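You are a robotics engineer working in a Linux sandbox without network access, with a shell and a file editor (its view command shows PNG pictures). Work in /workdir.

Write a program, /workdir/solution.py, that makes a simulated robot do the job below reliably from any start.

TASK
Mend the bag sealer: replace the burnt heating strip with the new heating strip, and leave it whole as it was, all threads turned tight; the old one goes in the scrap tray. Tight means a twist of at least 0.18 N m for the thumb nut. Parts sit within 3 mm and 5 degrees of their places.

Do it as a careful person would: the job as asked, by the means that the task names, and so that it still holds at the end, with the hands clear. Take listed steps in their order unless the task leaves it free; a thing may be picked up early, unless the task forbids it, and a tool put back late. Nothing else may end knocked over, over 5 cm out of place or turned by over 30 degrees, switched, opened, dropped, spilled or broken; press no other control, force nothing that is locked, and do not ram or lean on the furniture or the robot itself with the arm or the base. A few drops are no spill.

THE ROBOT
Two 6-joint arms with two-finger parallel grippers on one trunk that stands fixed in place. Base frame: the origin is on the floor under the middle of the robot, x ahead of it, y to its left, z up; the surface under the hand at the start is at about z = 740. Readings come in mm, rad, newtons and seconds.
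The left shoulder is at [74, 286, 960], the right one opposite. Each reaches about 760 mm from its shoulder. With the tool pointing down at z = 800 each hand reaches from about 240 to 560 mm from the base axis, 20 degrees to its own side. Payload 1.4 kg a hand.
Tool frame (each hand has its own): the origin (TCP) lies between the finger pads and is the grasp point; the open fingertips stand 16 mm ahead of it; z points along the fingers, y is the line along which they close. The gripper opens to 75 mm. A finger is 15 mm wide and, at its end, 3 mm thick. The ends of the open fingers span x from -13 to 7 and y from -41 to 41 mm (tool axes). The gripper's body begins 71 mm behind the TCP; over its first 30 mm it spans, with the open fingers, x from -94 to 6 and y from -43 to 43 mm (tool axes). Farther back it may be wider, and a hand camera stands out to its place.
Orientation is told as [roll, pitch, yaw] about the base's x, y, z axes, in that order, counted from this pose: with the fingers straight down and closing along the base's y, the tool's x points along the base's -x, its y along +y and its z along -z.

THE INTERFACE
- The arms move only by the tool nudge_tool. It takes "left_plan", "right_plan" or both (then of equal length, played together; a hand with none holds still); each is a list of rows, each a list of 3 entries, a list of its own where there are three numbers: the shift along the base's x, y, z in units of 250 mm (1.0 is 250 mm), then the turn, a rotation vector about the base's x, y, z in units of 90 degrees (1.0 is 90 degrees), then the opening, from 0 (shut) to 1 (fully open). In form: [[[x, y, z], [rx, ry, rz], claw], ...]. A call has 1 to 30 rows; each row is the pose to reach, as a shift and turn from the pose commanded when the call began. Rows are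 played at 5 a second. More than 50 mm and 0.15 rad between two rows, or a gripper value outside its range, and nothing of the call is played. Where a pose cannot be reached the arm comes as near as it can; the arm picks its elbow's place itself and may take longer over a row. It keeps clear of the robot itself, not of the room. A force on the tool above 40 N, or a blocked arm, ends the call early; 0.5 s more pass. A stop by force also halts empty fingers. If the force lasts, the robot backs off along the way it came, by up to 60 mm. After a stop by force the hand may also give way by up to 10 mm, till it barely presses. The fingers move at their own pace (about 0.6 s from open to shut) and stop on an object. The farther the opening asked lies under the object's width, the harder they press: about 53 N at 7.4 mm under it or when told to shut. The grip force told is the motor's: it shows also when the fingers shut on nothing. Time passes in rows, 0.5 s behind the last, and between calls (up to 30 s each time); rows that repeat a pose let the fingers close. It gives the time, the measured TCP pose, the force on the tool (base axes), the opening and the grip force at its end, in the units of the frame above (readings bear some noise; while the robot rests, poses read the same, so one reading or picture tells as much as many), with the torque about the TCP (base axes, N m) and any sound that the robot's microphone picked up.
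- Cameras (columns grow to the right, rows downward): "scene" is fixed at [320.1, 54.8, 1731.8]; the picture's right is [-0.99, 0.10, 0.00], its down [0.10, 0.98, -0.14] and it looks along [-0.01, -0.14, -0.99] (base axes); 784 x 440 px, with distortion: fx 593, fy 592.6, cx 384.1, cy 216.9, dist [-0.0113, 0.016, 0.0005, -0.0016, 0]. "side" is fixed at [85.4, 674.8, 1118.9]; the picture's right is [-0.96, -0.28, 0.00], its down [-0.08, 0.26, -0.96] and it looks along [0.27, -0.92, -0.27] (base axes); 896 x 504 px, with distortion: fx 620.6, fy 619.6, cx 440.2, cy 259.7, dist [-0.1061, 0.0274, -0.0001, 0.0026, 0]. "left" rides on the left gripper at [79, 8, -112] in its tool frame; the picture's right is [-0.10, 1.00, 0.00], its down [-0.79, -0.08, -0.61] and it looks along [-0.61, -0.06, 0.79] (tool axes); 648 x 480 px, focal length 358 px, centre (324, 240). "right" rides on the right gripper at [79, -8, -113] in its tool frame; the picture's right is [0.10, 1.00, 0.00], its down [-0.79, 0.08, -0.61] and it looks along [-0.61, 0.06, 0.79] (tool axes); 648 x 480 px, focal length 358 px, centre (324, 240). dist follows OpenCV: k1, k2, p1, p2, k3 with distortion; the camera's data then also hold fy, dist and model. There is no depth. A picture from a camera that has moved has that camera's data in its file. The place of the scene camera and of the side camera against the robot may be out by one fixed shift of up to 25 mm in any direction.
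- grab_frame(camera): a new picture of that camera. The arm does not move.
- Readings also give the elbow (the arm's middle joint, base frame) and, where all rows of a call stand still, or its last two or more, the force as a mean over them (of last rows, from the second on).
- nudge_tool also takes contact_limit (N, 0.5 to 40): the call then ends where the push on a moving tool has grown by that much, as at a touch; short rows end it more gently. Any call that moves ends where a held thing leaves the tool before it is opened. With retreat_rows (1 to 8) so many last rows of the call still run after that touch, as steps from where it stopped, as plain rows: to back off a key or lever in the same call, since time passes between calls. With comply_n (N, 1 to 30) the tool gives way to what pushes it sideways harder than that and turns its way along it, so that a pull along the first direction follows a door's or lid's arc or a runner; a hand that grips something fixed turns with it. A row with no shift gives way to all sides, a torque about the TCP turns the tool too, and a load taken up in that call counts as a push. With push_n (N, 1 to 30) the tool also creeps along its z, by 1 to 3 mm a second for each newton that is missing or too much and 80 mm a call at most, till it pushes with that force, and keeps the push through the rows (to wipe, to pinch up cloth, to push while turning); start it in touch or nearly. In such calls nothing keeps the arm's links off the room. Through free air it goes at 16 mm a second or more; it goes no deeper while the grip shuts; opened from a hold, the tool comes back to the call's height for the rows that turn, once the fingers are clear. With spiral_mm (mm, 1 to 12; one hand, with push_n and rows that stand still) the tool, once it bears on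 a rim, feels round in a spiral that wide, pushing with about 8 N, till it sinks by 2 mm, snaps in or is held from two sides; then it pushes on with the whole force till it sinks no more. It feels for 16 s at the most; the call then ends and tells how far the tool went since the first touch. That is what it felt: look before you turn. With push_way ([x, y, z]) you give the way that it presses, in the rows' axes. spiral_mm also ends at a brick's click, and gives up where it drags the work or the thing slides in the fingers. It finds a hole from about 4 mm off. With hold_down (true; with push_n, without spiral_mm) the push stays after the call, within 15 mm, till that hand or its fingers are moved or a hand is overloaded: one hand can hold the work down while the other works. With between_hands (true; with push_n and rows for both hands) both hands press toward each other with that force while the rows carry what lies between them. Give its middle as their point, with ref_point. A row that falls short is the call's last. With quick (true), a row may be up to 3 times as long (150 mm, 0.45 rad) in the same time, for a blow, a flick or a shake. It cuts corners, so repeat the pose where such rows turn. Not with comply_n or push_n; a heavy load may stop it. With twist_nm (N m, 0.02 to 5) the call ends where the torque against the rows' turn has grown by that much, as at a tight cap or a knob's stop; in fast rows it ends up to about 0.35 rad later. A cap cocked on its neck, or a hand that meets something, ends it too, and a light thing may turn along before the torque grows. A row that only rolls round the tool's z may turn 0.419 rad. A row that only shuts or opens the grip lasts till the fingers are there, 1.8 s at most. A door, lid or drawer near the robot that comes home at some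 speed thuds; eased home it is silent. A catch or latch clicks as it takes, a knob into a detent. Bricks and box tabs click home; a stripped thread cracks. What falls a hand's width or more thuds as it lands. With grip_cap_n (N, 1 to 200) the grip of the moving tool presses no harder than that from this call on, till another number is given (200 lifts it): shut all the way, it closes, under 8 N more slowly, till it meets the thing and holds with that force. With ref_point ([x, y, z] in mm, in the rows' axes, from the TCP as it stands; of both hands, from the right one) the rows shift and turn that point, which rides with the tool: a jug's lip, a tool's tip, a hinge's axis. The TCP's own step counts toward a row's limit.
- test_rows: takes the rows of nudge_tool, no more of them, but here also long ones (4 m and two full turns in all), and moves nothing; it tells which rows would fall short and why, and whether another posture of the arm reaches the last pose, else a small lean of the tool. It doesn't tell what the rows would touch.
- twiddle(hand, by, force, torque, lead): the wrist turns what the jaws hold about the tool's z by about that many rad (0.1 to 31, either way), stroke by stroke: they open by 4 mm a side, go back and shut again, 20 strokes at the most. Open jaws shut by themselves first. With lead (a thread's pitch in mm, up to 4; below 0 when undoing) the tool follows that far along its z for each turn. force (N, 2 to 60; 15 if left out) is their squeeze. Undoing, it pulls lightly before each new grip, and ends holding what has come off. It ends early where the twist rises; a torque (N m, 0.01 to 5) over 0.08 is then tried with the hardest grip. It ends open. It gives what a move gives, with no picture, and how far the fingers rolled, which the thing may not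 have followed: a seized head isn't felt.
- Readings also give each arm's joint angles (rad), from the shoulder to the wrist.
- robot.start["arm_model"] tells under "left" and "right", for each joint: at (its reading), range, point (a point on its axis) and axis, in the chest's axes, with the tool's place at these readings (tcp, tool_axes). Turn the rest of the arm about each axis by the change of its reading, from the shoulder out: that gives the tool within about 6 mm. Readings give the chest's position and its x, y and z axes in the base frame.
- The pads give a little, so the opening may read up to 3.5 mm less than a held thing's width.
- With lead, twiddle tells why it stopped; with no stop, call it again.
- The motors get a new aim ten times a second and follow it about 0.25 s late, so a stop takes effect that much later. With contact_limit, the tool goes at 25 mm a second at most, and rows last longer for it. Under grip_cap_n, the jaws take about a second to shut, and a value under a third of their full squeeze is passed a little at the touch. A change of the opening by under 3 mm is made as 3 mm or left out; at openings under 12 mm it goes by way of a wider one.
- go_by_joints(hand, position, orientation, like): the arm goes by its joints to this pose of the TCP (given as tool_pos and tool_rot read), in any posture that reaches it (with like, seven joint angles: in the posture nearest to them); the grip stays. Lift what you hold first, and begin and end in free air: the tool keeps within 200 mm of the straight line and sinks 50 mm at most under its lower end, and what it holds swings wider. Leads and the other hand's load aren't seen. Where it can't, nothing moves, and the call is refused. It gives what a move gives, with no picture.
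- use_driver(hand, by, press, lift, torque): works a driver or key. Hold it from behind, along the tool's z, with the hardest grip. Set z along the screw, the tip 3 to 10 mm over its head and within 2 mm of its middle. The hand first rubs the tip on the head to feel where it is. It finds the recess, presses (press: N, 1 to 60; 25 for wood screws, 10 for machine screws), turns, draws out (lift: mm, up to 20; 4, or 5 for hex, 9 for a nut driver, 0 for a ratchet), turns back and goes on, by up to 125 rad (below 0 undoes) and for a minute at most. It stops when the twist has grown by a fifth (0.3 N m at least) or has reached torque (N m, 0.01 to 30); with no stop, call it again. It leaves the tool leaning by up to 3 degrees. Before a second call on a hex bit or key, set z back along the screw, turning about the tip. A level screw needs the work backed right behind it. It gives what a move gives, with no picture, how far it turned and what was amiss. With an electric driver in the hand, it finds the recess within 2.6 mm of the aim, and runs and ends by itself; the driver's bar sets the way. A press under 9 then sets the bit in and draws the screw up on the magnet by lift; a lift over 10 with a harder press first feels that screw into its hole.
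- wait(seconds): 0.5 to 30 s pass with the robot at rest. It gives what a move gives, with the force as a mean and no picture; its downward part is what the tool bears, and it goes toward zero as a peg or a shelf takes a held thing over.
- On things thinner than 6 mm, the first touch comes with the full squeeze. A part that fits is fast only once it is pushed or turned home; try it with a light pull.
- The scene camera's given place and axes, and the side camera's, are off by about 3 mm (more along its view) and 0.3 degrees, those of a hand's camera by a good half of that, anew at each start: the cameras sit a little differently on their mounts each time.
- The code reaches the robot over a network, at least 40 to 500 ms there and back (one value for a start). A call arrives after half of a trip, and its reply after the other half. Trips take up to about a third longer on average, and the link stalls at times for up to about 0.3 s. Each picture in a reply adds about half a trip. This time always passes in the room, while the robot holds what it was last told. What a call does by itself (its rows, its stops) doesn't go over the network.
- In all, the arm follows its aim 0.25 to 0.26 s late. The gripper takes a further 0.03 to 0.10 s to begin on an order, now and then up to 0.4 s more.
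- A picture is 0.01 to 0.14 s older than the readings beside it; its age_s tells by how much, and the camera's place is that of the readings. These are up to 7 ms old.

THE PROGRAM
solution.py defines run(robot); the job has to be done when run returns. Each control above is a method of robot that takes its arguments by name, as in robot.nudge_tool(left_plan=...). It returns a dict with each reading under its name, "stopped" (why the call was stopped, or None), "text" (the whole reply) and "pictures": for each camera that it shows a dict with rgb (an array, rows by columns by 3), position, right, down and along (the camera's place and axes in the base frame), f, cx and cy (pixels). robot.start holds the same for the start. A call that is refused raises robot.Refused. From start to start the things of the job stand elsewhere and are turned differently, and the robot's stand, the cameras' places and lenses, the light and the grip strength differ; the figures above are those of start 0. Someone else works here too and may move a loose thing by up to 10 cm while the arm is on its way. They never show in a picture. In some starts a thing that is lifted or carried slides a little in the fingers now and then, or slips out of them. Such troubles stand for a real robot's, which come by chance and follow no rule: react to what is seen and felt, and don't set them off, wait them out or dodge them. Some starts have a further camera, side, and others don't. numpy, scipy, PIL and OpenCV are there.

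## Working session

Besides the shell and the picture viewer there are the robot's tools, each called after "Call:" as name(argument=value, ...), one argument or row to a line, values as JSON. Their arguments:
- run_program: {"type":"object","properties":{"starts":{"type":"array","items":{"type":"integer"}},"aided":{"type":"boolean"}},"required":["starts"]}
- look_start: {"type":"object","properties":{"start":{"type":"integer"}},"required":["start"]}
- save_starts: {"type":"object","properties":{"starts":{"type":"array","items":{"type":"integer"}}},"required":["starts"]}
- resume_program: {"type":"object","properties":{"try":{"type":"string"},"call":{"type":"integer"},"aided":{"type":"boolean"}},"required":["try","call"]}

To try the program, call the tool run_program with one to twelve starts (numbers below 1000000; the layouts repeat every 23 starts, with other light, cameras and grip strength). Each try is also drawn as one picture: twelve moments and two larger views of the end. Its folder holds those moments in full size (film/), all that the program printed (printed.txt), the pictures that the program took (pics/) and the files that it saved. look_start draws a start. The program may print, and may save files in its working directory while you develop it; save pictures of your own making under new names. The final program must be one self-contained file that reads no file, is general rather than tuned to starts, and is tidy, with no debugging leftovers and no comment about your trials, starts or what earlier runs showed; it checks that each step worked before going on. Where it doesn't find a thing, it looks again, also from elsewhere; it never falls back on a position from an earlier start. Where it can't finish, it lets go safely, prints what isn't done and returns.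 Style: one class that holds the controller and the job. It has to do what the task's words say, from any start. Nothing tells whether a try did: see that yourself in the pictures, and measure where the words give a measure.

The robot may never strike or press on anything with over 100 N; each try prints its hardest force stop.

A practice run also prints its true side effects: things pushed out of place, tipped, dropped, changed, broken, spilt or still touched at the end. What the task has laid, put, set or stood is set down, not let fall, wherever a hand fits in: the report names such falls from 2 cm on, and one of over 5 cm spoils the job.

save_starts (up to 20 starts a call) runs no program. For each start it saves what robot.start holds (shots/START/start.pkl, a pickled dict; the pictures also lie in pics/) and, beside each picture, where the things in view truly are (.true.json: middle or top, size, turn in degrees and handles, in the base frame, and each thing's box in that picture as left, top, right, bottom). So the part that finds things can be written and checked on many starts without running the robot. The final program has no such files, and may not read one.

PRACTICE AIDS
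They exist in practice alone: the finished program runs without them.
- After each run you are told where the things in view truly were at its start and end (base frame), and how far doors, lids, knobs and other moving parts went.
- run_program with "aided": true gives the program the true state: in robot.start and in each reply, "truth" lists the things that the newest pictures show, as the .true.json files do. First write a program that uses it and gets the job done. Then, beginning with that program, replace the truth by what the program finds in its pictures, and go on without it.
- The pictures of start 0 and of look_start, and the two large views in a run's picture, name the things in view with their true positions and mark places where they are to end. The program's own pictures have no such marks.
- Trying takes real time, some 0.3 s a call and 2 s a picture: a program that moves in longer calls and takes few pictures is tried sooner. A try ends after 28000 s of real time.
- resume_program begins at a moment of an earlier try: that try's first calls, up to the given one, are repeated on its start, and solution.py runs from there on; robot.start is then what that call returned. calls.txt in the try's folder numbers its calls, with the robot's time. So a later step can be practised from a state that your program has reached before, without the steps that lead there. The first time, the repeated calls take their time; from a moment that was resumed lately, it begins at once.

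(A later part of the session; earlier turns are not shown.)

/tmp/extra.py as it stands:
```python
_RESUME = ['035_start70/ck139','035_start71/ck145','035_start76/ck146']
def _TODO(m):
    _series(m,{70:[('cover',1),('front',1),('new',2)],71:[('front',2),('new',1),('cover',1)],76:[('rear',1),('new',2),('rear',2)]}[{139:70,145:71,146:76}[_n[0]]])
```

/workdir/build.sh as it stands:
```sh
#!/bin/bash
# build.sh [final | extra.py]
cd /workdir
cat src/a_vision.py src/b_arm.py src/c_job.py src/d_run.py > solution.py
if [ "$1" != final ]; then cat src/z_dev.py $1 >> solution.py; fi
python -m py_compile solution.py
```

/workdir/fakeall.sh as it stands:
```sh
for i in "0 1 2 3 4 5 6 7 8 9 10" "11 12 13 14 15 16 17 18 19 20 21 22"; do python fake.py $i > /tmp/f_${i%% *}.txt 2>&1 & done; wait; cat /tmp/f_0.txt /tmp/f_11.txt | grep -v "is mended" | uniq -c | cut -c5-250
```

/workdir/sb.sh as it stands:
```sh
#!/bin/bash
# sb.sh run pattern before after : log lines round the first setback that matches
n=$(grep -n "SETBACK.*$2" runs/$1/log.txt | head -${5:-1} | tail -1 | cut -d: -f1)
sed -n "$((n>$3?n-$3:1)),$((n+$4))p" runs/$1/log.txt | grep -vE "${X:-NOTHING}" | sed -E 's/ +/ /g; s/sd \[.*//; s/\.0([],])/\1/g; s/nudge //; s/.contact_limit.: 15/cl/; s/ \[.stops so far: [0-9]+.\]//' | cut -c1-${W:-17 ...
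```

```bash
cd /workdir && W=230 ./sb.sh 053_start103 "slipped" 7 2 1; echo ...; W=230 ./sb.sh 053_start103 "slipped" 7 2 2; echo ....; W=230 ./sb.sh 053_start105 "slipped" 7 1; echo ...;  W=200 ./sb.sh 053_start105 "missed" 22 1
```

```text
 350.5 #132 l n18 d[ 181.8 -412.8 -129.5] r[ -4.1 -9.8 -92.3] -> [409.8, -11.1, 867.8] F[0.4, 0.6, 0.3] M[-0.03, -0.02, 0.01] w31.2 0N 
 350.5 #133 locate 21 sealer_model span 8 share 0.95 vis 0.53 chg [-1.13 -1.91 0.69 0.18 0.21 0.16] 
 352.2 #134 l n3 d[ 1.8 -0.8 -17.7] r[-0.4 0.2 0.2] -> [411.1, -12.2, 850.1] F[-0.8, 1.4, -0.3] M[0.05, 0, 0] w31.2 0N 
 353.9 #135 l n5 d[ 0.3 0.1 -14. ] r[-0. -0.1 0. ] {cl} -> [412.1, -13, 835.3] F[-0.1, -0.5, 0.2] M[0.02, 0.01, 0.02] w31.2 0N 
 355.4 #136 l n3 d[ 0. -0. -0.] r[-0. -0. 0.] -> [412.4, -12.7, 835.2] F[-0.3, -1, 1.4] M[0.02, 0.02, 0.02] w13.0 59N 
 355.4 #136 > lift
 357.4 #137 l n12 d[ 0.7 -0.7 41.1] r[-0.3 -0.3 -0.1] -> [412, -11.9, 856.3] F[-0.9, 1.6, -0.1] M[-0.01, 0, -0.02] w0.0 42N ['stopped in row 8 (left hand): the held thing left the tool; the commanded pose is now the measured one']
 357.4 #137 !! SETBACK lift the burnt strip slipped out of the fingers
 357.4 #137 > regroup
 357.4 #137 > regroup
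...
 417.8 #163 l n12 d[ 63.9 -296.3 -206.5] r[ 0.6 0.4 -32.5] -> [290.2, 103.7, 789.8] F[-0.5, -0.2, -0.5] M[0.01, 0.02, 0.01] w37.0 0N 
 417.8 #164 locate 46 old_strip_model span 8 share 0.92 vis 0.66 chg [ 1.42 -1.37 1.14 -0.09 -0.13 -0.04] 
 419.5 #165 l n3 d[ 1.6 -1.6 -15.1] r[-0.1 0.4 0. ] -> [292, 102.3, 775.4] F[0.3, 0.2, 1.2] M[0.01, 0.02, -0.01] w37.0 0N 
 421.2 #166 l n5 d[ -0.1 -0.1 -14.4] r[-0.2 0.1 0. ] {cl} -> [293.2, 101, 761.2] F[-0.2, 0.3, 0.1] M[0.02, 0, 0.01] w37.0 0N 
 422.7 #167 l n3 d[ 0. -0. -0.] r[-0. -0. 0.] -> [292.6, 101.4, 760.4] F[0.2, 0.5, -0.9] M[-0.01, 0.02, 0.03] w13.0 60N 
 422.7 #167 > lift
 424.7 #168 l n8 d[ 0.7 -0.6 27.7] r[-0.1 0.2 0. ] -> [291.8, 102.8, 785.2] F[0.8, -0.5, -0.5] M[0.02, 0, 0.02] w0.0 46N ['stopped in row 8 (left hand): the held thing left the tool; the commanded pose is now the measured one']
 424.7 #168 !! SETBACK lift the burnt strip slipped out of the fingers
 424.7 #168 > regroup
 424.7 #168 > regroup
....
 387.7 #139 l n5 d[ -0.1 0.6 -14.1] r[-0.2 0.1 0.1] {cl} -> [460.8, -4.2, 837.3] F[-0.4, -0.1, 0.3] M[-0.02, -0.01, -0.01] w31.3 0N 
 389.3 #140 l n3 d[-0. 0. 0.] r[-0. 0. 0.] -> [460.9, -4.7, 836.6] F[0.8, 0.5, 2.1] M[-0.02, 0.01, -0.01] w12.6 56N 
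 389.3 #140 > lift
 392.6 #141 l n12 d[-0.4 -1.3 42.4] r[-0.3 0. -0.1] -> [459.1, -3.6, 871.3] F[0.8, -1.2, 0.3] M[0.02, 0.01, -0.02] w12.6 56N 
 392.6 #141 CHECKPOINT lift 141
 392.6 #141 > put scrap
 395.5 #142 l n20 d[-147.5 193.9 -83.3] r[ 1.8 -0.6 84.8] -> [366, 117.5, 903.8] F[1, -0.9, -1] M[-0.01, 0, -0.01] w0.0 40N ['stopped in row 10 (left hand): the held thing left the tool; the commanded pose is now the measured one'
 395.5 #142 !! SETBACK put the burnt strip slipped out of the fingers
 395.5 #142 > regroup
...
 398.5 #146 locate 51 contour_model span 6 share 0.5 vis 1.0 chg [-7.82 5.11 0.01 0. 0. -0.66] 
 398.5 #146 locate 52 contour_model span 6 share 0.35 vis 1.0 chg [-1.34 4.7 0.01 0. 0. -0.55] 
 398.5 #146 shift [ 3.91 -3.09 3.12 0. 0. -1.01] mount [ 1.72 1.6 -1.38] [-0.95 -0.32 0.65] {'spares': '[ 248. -208. 744.] [ 0. 0. 94.]', 'scrap': '[392. 192. 744.] [0. 0. 4.]', 'cover': '[ 375.9 -124
 398.5 #146 STRAY old (118, 7) [453.6 139.9 764. ] [ -0.1 -6.8 142.7] truth []
 398.5 #146 CHECKPOINT regroup 146
 398.5 #146 CHECKPOINT regroup 146
 398.5 #146 > recover
 398.5 #146 > examine old
 417.1 #147 l n11 d[ 169. -212.6 -159. ] r[ 0.9 7. -60.1] -> [397.1, 186.5, 834.3] F[0, 0.1, 0.7] M[-0.02, -0.01, 0.02] w37.0 0N 
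 417.1 #148 locate 53 old_strip_model span 30 share 0.55 vis 0.72 chg [-8.27 0.6 -2.16 -3.12 -4.95 -1.35] 
 417.1 #148 locate 54 contour_model span 30 share 0.78 vis 0.69 chg [-10.46 -0.9 3.39 15.47 -7.94 -0.03] 
 417.1 #148 locate 55 contour_model span 30 share 0.75 vis 0.78 chg [-7.41 0.17 -6.69 -5.5 -5.04 -1.44] 
 417.1 #148 EXAMINED old (118, 4.5) 14.0 [447.3 140.9 769.9] [ 0. 5.7 -38.4]
 417.1 #148 > park old
 417.1 #148 > way_to_park old
 417.1 #148 spot left [405. 310. 754.] [ 0. 0. -6.] cpu 0.54
 417.1 #148 > approach old
 421.6 #149 l n2 d[ -8.3 1.3 -23.6] r[-0.8 -0.5 -1.7] -> [387, 187.9, 808.4] F[-0.6, 1.2, 0.1] M[0.03, -0.02, 0.02] w31.9 0N 
 421.6 #150 locate 56 contour_model span 8 share 0.65 vis 0.58 chg [-2.17 -0.41 4.43 15.36 -5.3 0.63] 
 423.4 #151 l n2 d[ 0.5 -0.5 -7.6] r[-0. -0.4 0. ] -> [388.1, 187.4, 802.8] F[-0.1, -0.5, 0.6] M[-0.03, 0.01, 0.03] w31.9 0N 
 425.5 #152 l n6 d[ 0.1 -0. -19.5] r[0. 0. 0.3] {cl} -> [390.5, 185.8, 784.3] F[-0.6, -0.1, -0.1] M[0, 0.02, 0.03] w31.9 0N 
 427.1 #153 l n3 d[-0. 0. 0.] r[-0. 0. 0.] -> [390.6, 186.3, 784] F[-0.2, 0, 0.1] M[0.03, -0.03, 0.01] w0.0 43N 
 427.1 #153 !! SETBACK park the fingers missed the burnt strip
 427.1 #153 > regroup
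```

```bash
cd /workdir && bash fakeall.sh > /tmp/fake_after.txt 2>&1; grep -c " ok " /tmp/fake_after.txt; grep -i "setback\|not done\|error" /tmp/fake_after.txt; ./build.sh
```

```text
23
```

Call:
run_program(
  starts=[65,112,113,114,115,116,117,119,120,121,122,123],
)

```text
start 65: the program ran to its end; ended at 1002 s after 401 calls; force stops 0; side effects: none; picture: runs/054_start65/film.png
truly, at the start (base frame, mm): bag sealer middle [460.0, -228.0, 803.0], turned -100.0 degrees; new heating strip middle [221.0, -241.0, 748.0], turned -91.0 degrees; strip cover middle [469.0, -201.0, 823.0], turned -100.0 degrees; thumb nut middle [487.0, -95.0, 836.0], turned -100.0 degrees; thumb nut middle [451.0, -308.0, 836.0], turned -100.0 degrees; scrap tray top [361.0, 126.0, 744.0], turned -174.0 degrees; sealer arm middle [418.0, -499.0, 958.0], turned to 140.0 degrees (shut 0.0, open 140.0); spares tray middle [246.0, -206.0, 748.0], turned -101.0 degrees; scrap tray middle [361.0, 126.0, 748.0], turned -174.0 degrees; bag sealer leaflet middle [677.0, -177.0, 873.0], turned -92.0 degrees
truly, at the end (base frame, mm): bag sealer middle [460.0, -228.0, 803.0], turned -100.0 degrees; new heating strip middle [469.0, -200.0, 821.0], turned -100.0 degrees; strip cover middle [469.0, -201.0, 823.0], turned -100.0 degrees; thumb nut middle [486.0, -95.0, 836.0], turned -163.0 degrees; thumb nut middle [451.0, -308.0, 836.0], turned -162.0 degrees; burnt heating strip middle [363.0, 121.0, 748.0], turned -174.0 degrees; scrap tray top [361.0, 127.0, 744.0], turned -174.0 degrees; sealer arm middle [418.0, -499.0, 958.0], turned to 140.0 degrees (shut 0.0, open 140.0); spares tray middle [246.0, -206.0, 748.0], turned -101.0 degrees;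 scrap tray middle [361.0, 127.0, 748.0], turned -174.0 degrees
truly, parts that move: sealer arm turns from 0 (shut) to 140 (open) degrees: 140 at the start, 140 to 140 on the way, 140 at the end
Setback: the burnt strip slipped out of the fingers.
The sealer is mended.
cpu 55

start 112: the program ran to its end; ended at 894 s after 482 calls; force stops 0; side effects: none; picture: runs/054_start112/film.png
truly, at the start (base frame, mm): bag sealer middle [531.0, -188.0, 803.0], turned -92.0 degrees; new heating strip middle [346.0, -244.0, 748.0], turned 82.0 degrees; strip cover middle [536.0, -160.0, 823.0], turned -92.0 degrees; thumb nut middle [540.0, -52.0, 836.0], turned -92.0 degrees; thumb nut middle [532.0, -268.0, 836.0], turned -92.0 degrees; burnt heating strip middle [536.0, -160.0, 821.0], turned -92.0 degrees; scrap tray top [433.0, 180.0, 744.0], turned 162.0 degrees; spares tray middle [350.0, -227.0, 748.0], turned -102.0 degrees; sealer arm middle [525.0, -462.0, 958.0], turned to 140.0 degrees (shut 0.0, open 140.0); scrap tray middle [433.0, 180.0, 748.0], turned 162.0 degrees
truly, at the end (base frame, mm): bag sealer middle [530.0, -188.0, 803.0], turned -92.0 degrees; new heating strip middle [536.0, -159.0, 821.0], turned 88.0 degrees; strip cover middle [536.0, -161.0, 823.0], turned -92.0 degrees; thumb nut middle [538.0, -52.0, 836.0], turned -80.0 degrees; thumb nut middle [468.0, -388.0, 747.0], turned -35.0 degrees; burnt heating strip middle [430.0, 189.0, 748.0], turned -18.0 degrees; scrap tray top [433.0, 180.0, 744.0], turned 162.0 degrees; spares tray middle [350.0, -227.0, 748.0], turned -102.0 degrees; sealer arm middle [526.0, -462.0, 958.0], turned to 140.0 degrees (shut 0.0, open 140.0); scrap tray middle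 [433.0, 180.0, 748.0], turned 162.0 degrees
truly, parts that move: sealer arm turns from 0 (shut) to 140 (open) degrees: 140 at the start, 140 to 140 on the way, 140 at the end
Setback: the rear nut isn't where it was.
Setback: no place to put the rear nut down.
Setback: no place to put the rear nut down.
Setback: no place to put the rear nut down.
Setback: no place to put the rear nut down.
Setback: no place to put the rear nut down.
Setback: no place to put the rear nut down.
Setback: no place to put the rear nut down.
Not done: screw the rear nut on.
cpu 61

start 113: the program ran to its end; ended at 910 s after 355 calls; force stops 0; side effects: none; picture: runs/054_start113/film.png
truly, at the start (base frame, mm): bag sealer middle [487.0, -99.0, 803.0], turned -82.0 degrees; new heating strip middle [270.0, -209.0, 748.0], turned -94.0 degrees; strip cover middle [487.0, -71.0, 823.0], turned -82.0 degrees; thumb nut middle [472.0, 36.0, 836.0], turned -82.0 degrees; thumb nut middle [502.0, -177.0, 836.0], turned -82.0 degrees; burnt heating strip middle [487.0, -71.0, 821.0], turned -82.0 degrees; scrap tray top [347.0, 146.0, 744.0], turned 180.0 degrees; spares tray middle [249.0, -181.0, 748.0], turned -80.0 degrees; scrap tray middle [347.0, 146.0, 748.0], turned 180.0 degrees; sealer arm middle [529.0, -370.0, 958.0], turned to 140.0 degrees (shut 0.0, open 140.0); bag sealer leaflet middle [672.0, -124.0, 873.0], turned -89.0 degrees
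truly, at the end (base frame, mm): bag sealer middle [487.0, -99.0, 803.0], turned -82.0 degrees; new heating strip middle [488.0, -69.0, 821.0], turned -82.0 degrees; strip cover middle [488.0, -69.0, 823.0], turned -82.0 degrees; thumb nut middle [471.0, 37.0, 836.0], turned -143.0 degrees; thumb nut middle [502.0, -177.0, 836.0], turned -137.0 degrees; burnt heating strip middle [363.0, 149.0, 748.0], turned 180.0 degrees; scrap tray top [347.0, 146.0, 744.0], turned 180.0 degrees; sealer arm middle [530.0, -369.0, 958.0], turned to 140.0 degrees (shut 0.0, open 140.0); spares tray middle [249.0, -181.0, 748.0], turned -80.0 degrees; scrap tray middle [347.0, 146.0, 748.0], turned 180.0 degrees
truly, parts that move: sealer arm turns from 0 (shut) to 140 (open) degrees: 140 at the start, 140 to 140 on the way, 140 at the end
The sealer is mended.
cpu 30

start 114: the program ran to its end; ended at 878 s after 413 calls; force stops 0; side effects: none; picture: runs/054_start114/film.png
truly, at the start (base frame, mm): bag sealer middle [478.0, -62.0, 803.0], turned -90.0 degrees; new heating strip middle [248.0, -108.0, 748.0], turned -100.0 degrees; strip cover middle [482.0, -34.0, 823.0], turned -90.0 degrees; thumb nut middle [483.0, 74.0, 836.0], turned -90.0 degrees; thumb nut middle [482.0, -142.0, 836.0], turned -90.0 degrees; scrap tray top [338.0, 276.0, 744.0], turned -171.0 degrees; sealer arm middle [481.0, -336.0, 958.0], turned to 140.0 degrees (shut 0.0, open 140.0); scrap tray middle [338.0, 276.0, 748.0], turned -171.0 degrees; spares tray middle [243.0, -107.0, 748.0], turned -100.0 degrees; bag sealer leaflet middle [674.0, 7.0, 873.0], turned -93.0 degrees
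truly, at the end (base frame, mm): bag sealer middle [478.0, -62.0, 803.0], turned -90.0 degrees; new heating strip middle [482.0, -34.0, 821.0], turned -90.0 degrees; strip cover middle [483.0, -34.0, 823.0], turned -90.0 degrees; thumb nut middle [482.0, 74.0, 836.0], turned -144.0 degrees; thumb nut middle [481.0, -142.0, 836.0], turned -145.0 degrees; burnt heating strip middle [344.0, 271.0, 748.0], turned 10.0 degrees; scrap tray top [338.0, 276.0, 744.0], turned -171.0 degrees; sealer arm middle [481.0, -337.0, 958.0], turned to 140.0 degrees (shut 0.0, open 140.0); scrap tray middle [338.0, 276.0, 748.0], turned -171.0 degrees; spares tray middle [243.0, -107.0, 748.0], turned -100.0 degrees
truly, parts that move: sealer arm turns from 0 (shut) to 140 (open) degrees: 140 at the start, 140 to 140 on the way, 140 at the end
The sealer is mended.
cpu 36

start 115: the program ran to its end; ended at 895 s after 366 calls; force stops 0; side effects: none; picture: runs/054_start115/film.png
truly, at the start (base frame, mm): bag sealer middle [472.0, -126.0, 803.0], turned -97.0 degrees; new heating strip middle [277.0, -247.0, 748.0], turned -95.0 degrees; strip cover middle [480.0, -98.0, 823.0], turned -97.0 degrees; thumb nut middle [493.0, 9.0, 836.0], turned -97.0 degrees; thumb nut middle [466.0, -206.0, 836.0], turned -97.0 degrees; scrap tray top [326.0, 146.0, 744.0], turned 174.0 degrees; spares tray middle [256.0, -241.0, 748.0], turned -101.0 degrees; sealer arm middle [441.0, -398.0, 958.0], turned to 140.0 degrees (shut 0.0, open 140.0); scrap tray middle [326.0, 146.0, 748.0], turned 174.0 degrees; bag sealer leaflet middle [674.0, -124.0, 873.0], turned -91.0 degrees
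truly, at the end (base frame, mm): bag sealer middle [472.0, -125.0, 803.0], turned -97.0 degrees; new heating strip middle [479.0, -97.0, 821.0], turned -97.0 degrees; strip cover middle [481.0, -97.0, 823.0], turned -97.0 degrees; thumb nut middle [493.0, 9.0, 836.0], turned -132.0 degrees; thumb nut middle [466.0, -205.0, 836.0], turned -138.0 degrees; burnt heating strip middle [335.0, 151.0, 748.0], turned 176.0 degrees; scrap tray top [326.0, 146.0, 744.0], turned 174.0 degrees; sealer arm middle [442.0, -398.0, 958.0], turned to 140.0 degrees (shut 0.0, open 140.0); spares tray middle [256.0, -241.0, 748.0], turned -101.0 degrees; scrap tray middle [326.0, 146.0, 748.0], turned 174.0 degrees
truly, parts that move: sealer arm turns from 0 (shut) to 140 (open) degrees: 140 at the start, 140 to 140 on the way, 140 at the end
The sealer is mended.
cpu 30

start 116: the program ran to its end; ended at 954 s after 421 calls; force stops 0; side effects: none; picture: runs/054_start116/film.png
truly, at the start (base frame, mm): bag sealer middle [468.0, -73.0, 803.0], turned -99.0 degrees; new heating strip middle [283.0, -43.0, 748.0], turned 107.0 degrees; strip cover middle [476.0, -46.0, 823.0], turned -99.0 degrees; thumb nut middle [493.0, 60.0, 836.0], turned -99.0 degrees; thumb nut middle [460.0, -153.0, 836.0], turned -99.0 degrees; scrap tray top [383.0, 282.0, 744.0], turned -174.0 degrees; sealer arm middle [431.0, -345.0, 958.0], turned to 140.0 degrees (shut 0.0, open 140.0); spares tray middle [295.0, -78.0, 748.0], turned -86.0 degrees; scrap tray middle [383.0, 282.0, 748.0], turned -174.0 degrees; bag sealer leaflet middle [723.0, -102.0, 873.0], turned -79.0 degrees
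truly, at the end (base frame, mm): bag sealer middle [469.0, -73.0, 803.0], turned -99.0 degrees; new heating strip middle [478.0, -46.0, 821.0], turned 81.0 degrees; strip cover middle [478.0, -46.0, 823.0], turned -99.0 degrees; thumb nut middle [493.0, 61.0, 836.0], turned -141.0 degrees; thumb nut middle [460.0, -153.0, 836.0], turned -113.0 degrees; burnt heating strip middle [382.0, 278.0, 748.0], turned 15.0 degrees; scrap tray top [383.0, 282.0, 744.0], turned -174.0 degrees; sealer arm middle [431.0, -345.0, 958.0], turned to 140.0 degrees (shut 0.0, open 140.0); scrap tray middle [383.0, 282.0, 748.0], turned -174.0 degrees; spares tray middle [295.0, -78.0, 748.0], turned -86.0 degrees
truly, parts that move: sealer arm turns from 0 (shut) to 140 (open) degrees: 140 at the start, 140 to 140 on the way, 140 at the end
Setback: the strip cover isn't down on both studs.
Setback: the rear nut isn't where it was.
The sealer is mended.
cpu 57

start 117: the program ran to its end; ended at 858 s after 351 calls; force stops 0; side effects: none; picture: runs/054_start117/film.png
truly, at the start (base frame, mm): bag sealer middle [446.0, -79.0, 803.0], turned -88.0 degrees; new heating strip middle [237.0, -75.0, 748.0], turned -92.0 degrees; strip cover middle [449.0, -51.0, 823.0], turned -88.0 degrees; thumb nut middle [445.0, 57.0, 836.0], turned -88.0 degrees; thumb nut middle [454.0, -159.0, 836.0], turned -88.0 degrees; burnt heating strip middle [449.0, -51.0, 821.0], turned -88.0 degrees; scrap tray top [366.0, 228.0, 744.0], turned -161.0 degrees; spares tray middle [232.0, -75.0, 748.0], turned -92.0 degrees; sealer arm middle [461.0, -353.0, 958.0], turned to 140.0 degrees (shut 0.0, open 140.0); scrap tray middle [366.0, 228.0, 748.0], turned -161.0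 degrees; bag sealer leaflet middle [673.0, -18.0, 873.0], turned -95.0 degrees
truly, at the end (base frame, mm): bag sealer middle [446.0, -79.0, 803.0], turned -88.0 degrees; new heating strip middle [449.0, -51.0, 821.0], turned -88.0 degrees; strip cover middle [449.0, -51.0, 823.0], turned -88.0 degrees; thumb nut middle [444.0, 57.0, 836.0], turned -147.0 degrees; thumb nut middle [453.0, -159.0, 836.0], turned -136.0 degrees; burnt heating strip middle [370.0, 228.0, 748.0], turned 19.0 degrees; scrap tray top [366.0, 228.0, 744.0], turned -161.0 degrees; sealer arm middle [462.0, -353.0, 958.0], turned to 140.0 degrees (shut 0.0, open 140.0); scrap tray middle [366.0, 228.0, 748.0], turned -161.0 degrees; spares tray middle [232.0, -75.0, 748.0], turned -92.0 degrees
truly, parts that move: sealer arm turns from 0 (shut) to 140 (open) degrees: 140 at the start, 140 to 140 on the way, 140 at the end
The sealer is mended.
cpu 30

start 119: the program ran to its end; ended at 865 s after 346 calls; force stops 0; side effects: none; picture: runs/054_start119/film.png
truly, at the start (base frame, mm): bag sealer middle [442.0, -47.0, 803.0], turned -97.0 degrees; new heating strip middle [243.0, -80.0, 748.0], turned 88.0 degrees; strip cover middle [450.0, -20.0, 823.0], turned -97.0 degrees; thumb nut middle [463.0, 87.0, 836.0], turned -97.0 degrees; thumb nut middle [436.0, -127.0, 836.0], turned -97.0 degrees; scrap tray top [344.0, 268.0, 744.0], turned 178.0 degrees; sealer arm middle [410.0, -319.0, 958.0], turned to 140.0 degrees (shut 0.0, open 140.0); spares tray middle [248.0, -53.0, 748.0], turned -90.0 degrees; scrap tray middle [344.0, 268.0, 748.0], turned 178.0 degrees; bag sealer leaflet middle [675.0, 57.0, 873.0], turned -85.0 degrees
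truly, at the end (base frame, mm): bag sealer middle [442.0, -47.0, 803.0], turned -97.0 degrees; new heating strip middle [450.0, -19.0, 821.0], turned 82.0 degrees; strip cover middle [450.0, -19.0, 823.0], turned -98.0 degrees; thumb nut middle [463.0, 87.0, 836.0], turned -160.0 degrees; thumb nut middle [436.0, -127.0, 836.0], turned -166.0 degrees; burnt heating strip middle [345.0, 265.0, 748.0], turned -2.0 degrees; scrap tray top [344.0, 268.0, 744.0], turned 178.0 degrees; sealer arm middle [411.0, -320.0, 958.0], turned to 140.0 degrees (shut 0.0, open 140.0); scrap tray middle [344.0, 268.0, 748.0], turned 178.0 degrees; spares tray middle [248.0, -53.0, 748.0], turned -90.0 degrees
truly, parts that move: sealer arm turns from 0 (shut) to 140 (open) degrees: 140 at the start, 140 to 140 on the way, 140 at the end
The sealer is mended.
cpu 32

start 120: the program ran to its end; ended at 757 s after 402 calls; force stops 0; side effects: none; picture: runs/054_start120/film.png
truly, at the start (base frame, mm): bag sealer middle [445.0, -44.0, 803.0], turned -89.0 degrees; new heating strip middle [221.0, -89.0, 748.0], turned 93.0 degrees; strip cover middle [449.0, -16.0, 823.0], turned -89.0 degrees; thumb nut middle [447.0, 92.0, 836.0], turned -89.0 degrees; thumb nut middle [451.0, -124.0, 836.0], turned -89.0 degrees; scrap tray top [391.0, 277.0, 744.0], turned 177.0 degrees; spares tray middle [245.0, -61.0, 748.0], turned -99.0 degrees; sealer arm middle [454.0, -318.0, 958.0], turned to 140.0 degrees (shut 0.0, open 140.0); scrap tray middle [391.0, 277.0, 748.0], turned 177.0 degrees
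truly, at the end (base frame, mm): bag sealer middle [445.0, -44.0, 803.0], turned -89.0 degrees; new heating strip middle [221.0, -89.0, 748.0], turned 93.0 degrees; strip cover middle [358.0, -33.0, 746.0], turned -104.0 degrees; thumb nut middle [380.0, 166.0, 747.0], turned -64.0 degrees; thumb nut middle [341.0, -227.0, 747.0], turned -30.0 degrees; scrap tray top [391.0, 277.0, 744.0], turned 177.0 degrees; sealer arm middle [455.0, -318.0, 958.0], turned to 140.0 degrees (shut 0.0, open 140.0); scrap tray middle [391.0, 277.0, 748.0], turned 177.0 degrees; spares tray middle [245.0, -61.0, 748.0], turned -99.0 degrees
truly, parts that move: sealer arm turns from 0 (shut) to 140 (open) degrees: 140 at the start, 140 to 140 on the way, 140 at the end
Setback: the strip cover slipped out of the fingers.
Setback: the fingers missed the burnt strip.
Setback: the fingers missed the burnt strip.
Setback: the fingers missed the burnt strip.
Setback: the fingers missed the burnt strip.
Setback: the fingers missed the burnt strip.
Setback: the fingers missed the burnt strip.
Setback: the fingers missed the burnt strip.
Setback: the fingers missed the burnt strip.
Not done: lay the burnt strip in the scrap tray; fit the new strip; fit the strip cover; screw the front nut on; screw the rear nut on.
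cpu 71

start 121: the program ran to its end; ended at 1104 s after 420 calls; force stops 0; side effects: none; picture: runs/054_start121/film.png
truly, at the start (base frame, mm): bag sealer middle [460.0, -120.0, 803.0], turned -104.0 degrees; new heating strip middle [254.0, -145.0, 748.0], turned 95.0 degrees; strip cover middle [471.0, -94.0, 823.0], turned -104.0 degrees; thumb nut middle [497.0, 11.0, 836.0], turned -104.0 degrees; thumb nut middle [445.0, -199.0, 836.0], turned -104.0 degrees; scrap tray top [438.0, 143.0, 744.0], turned -180.0 degrees; sealer arm middle [398.0, -387.0, 958.0], turned to 140.0 degrees (shut 0.0, open 140.0); spares tray middle [281.0, -122.0, 748.0], turned -84.0 degrees; scrap tray middle [438.0, 143.0, 748.0], turned -180.0 degrees
truly, at the end (base frame, mm): bag sealer middle [460.0, -120.0, 803.0], turned -104.0 degrees; new heating strip middle [472.0, -93.0, 821.0], turned 76.0 degrees; strip cover middle [472.0, -93.0, 823.0], turned -104.0 degrees; thumb nut middle [497.0, 11.0, 836.0], turned -163.0 degrees; thumb nut middle [445.0, -198.0, 836.0], turned 177.0 degrees; burnt heating strip middle [446.0, 138.0, 748.0], turned 1.0 degrees; scrap tray top [438.0, 143.0, 744.0], turned -180.0 degrees; sealer arm middle [398.0, -387.0, 958.0], turned to 140.0 degrees (shut 0.0, open 140.0); spares tray middle [281.0, -122.0, 748.0], turned -84.0 degrees; scrap tray middle [438.0, 143.0, 748.0], turned -180.0 degrees
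truly, parts that move: sealer arm turns from 0 (shut) to 140 (open) degrees: 140 at the start, 140 to 140 on the way, 140 at the end
The sealer is mended.
cpu 114

start 122: the program ran to its end; ended at 854 s after 346 calls; force stops 0; side effects: none; picture: runs/054_start122/film.png
truly, at the start (base frame, mm): bag sealer middle [441.0, -194.0, 803.0], turned -113.0 degrees; new heating strip middle [246.0, -168.0, 748.0], turned -89.0 degrees; strip cover middle [456.0, -170.0, 823.0], turned -113.0 degrees; thumb nut middle [497.0, -70.0, 836.0], turned -113.0 degrees; thumb nut middle [414.0, -270.0, 836.0], turned -113.0 degrees; burnt heating strip middle [456.0, -170.0, 821.0], turned -113.0 degrees; scrap tray top [364.0, 136.0, 744.0], turned -165.0 degrees; sealer arm middle [339.0, -449.0, 958.0], turned to 140.0 degrees (shut 0.0, open 140.0); spares tray middle [241.0, -168.0, 748.0], turned -89.0 degrees; scrap tray middle [364.0, 136.0, 748.0], turned -165.0 degrees; bag sealer leaflet middle [674.0, -147.0, 873.0], turned -93.0 degrees
truly, at the end (base frame, mm): bag sealer middle [441.0, -194.0, 803.0], turned -113.0 degrees; new heating strip middle [456.0, -170.0, 821.0], turned -113.0 degrees; strip cover middle [457.0, -170.0, 823.0], turned -113.0 degrees; thumb nut middle [498.0, -70.0, 836.0], turned -159.0 degrees; thumb nut middle [414.0, -270.0, 836.0], turned -145.0 degrees; burnt heating strip middle [367.0, 134.0, 748.0], turned -166.0 degrees; scrap tray top [364.0, 136.0, 744.0], turned -165.0 degrees; sealer arm middle [339.0, -449.0, 958.0], turned to 140.0 degrees (shut 0.0, open 140.0); spares tray middle [241.0, -168.0, 748.0], turned -89.0 degrees; scrap tray middle [364.0, 136.0, 748.0], turned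 -165.0 degrees
truly, parts that move: sealer arm turns from 0 (shut) to 140 (open) degrees: 140 at the start, 140 to 140 on the way, 140 at the end
The sealer is mended.
cpu 29

start 123: the program ran to its end; ended at 944 s after 435 calls; force stops 0; side effects: none; picture: runs/054_start123/film.png
truly, at the start (base frame, mm): bag sealer middle [466.0, -62.0, 803.0], turned -75.0 degrees; new heating strip middle [288.0, -2.0, 748.0], turned -88.0 degrees; strip cover middle [462.0, -34.0, 823.0], turned -75.0 degrees; thumb nut middle [435.0, 70.0, 836.0], turned -75.0 degrees; thumb nut middle [490.0, -139.0, 836.0], turned -75.0 degrees; burnt heating strip middle [462.0, -34.0, 821.0], turned -75.0 degrees; scrap tray top [383.0, 276.0, 744.0], turned -176.0 degrees; spares tray middle [284.0, -27.0, 748.0], turned -97.0 degrees; scrap tray middle [383.0, 276.0, 748.0], turned -176.0 degrees; sealer arm middle [539.0, -327.0, 958.0], turned to 140.0 degrees (shut 0.0, open 140.0)
truly, at the end (base frame, mm): bag sealer middle [465.0, -62.0, 803.0], turned -75.0 degrees; new heating strip middle [462.0, -33.0, 821.0], turned -75.0 degrees; strip cover middle [462.0, -33.0, 823.0], turned -75.0 degrees; thumb nut middle [434.0, 70.0, 836.0], turned -129.0 degrees; thumb nut middle [490.0, -139.0, 836.0], turned -108.0 degrees; burnt heating strip middle [395.0, 265.0, 748.0], turned 3.0 degrees; scrap tray top [383.0, 276.0, 744.0], turned -176.0 degrees; scrap tray middle [383.0, 276.0, 748.0], turned -176.0 degrees; sealer arm middle [539.0, -326.0, 958.0], turned to 140.0 degrees (shut 0.0, open 140.0); spares tray middle [284.0, -27.0, 748.0], turned -97.0 degrees
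truly, parts that move: sealer arm turns from 0 (shut) to 140 (open) degrees: 140 at the start, 140 to 140 on the way, 140 at the end
The sealer is mended.
cpu 45
```

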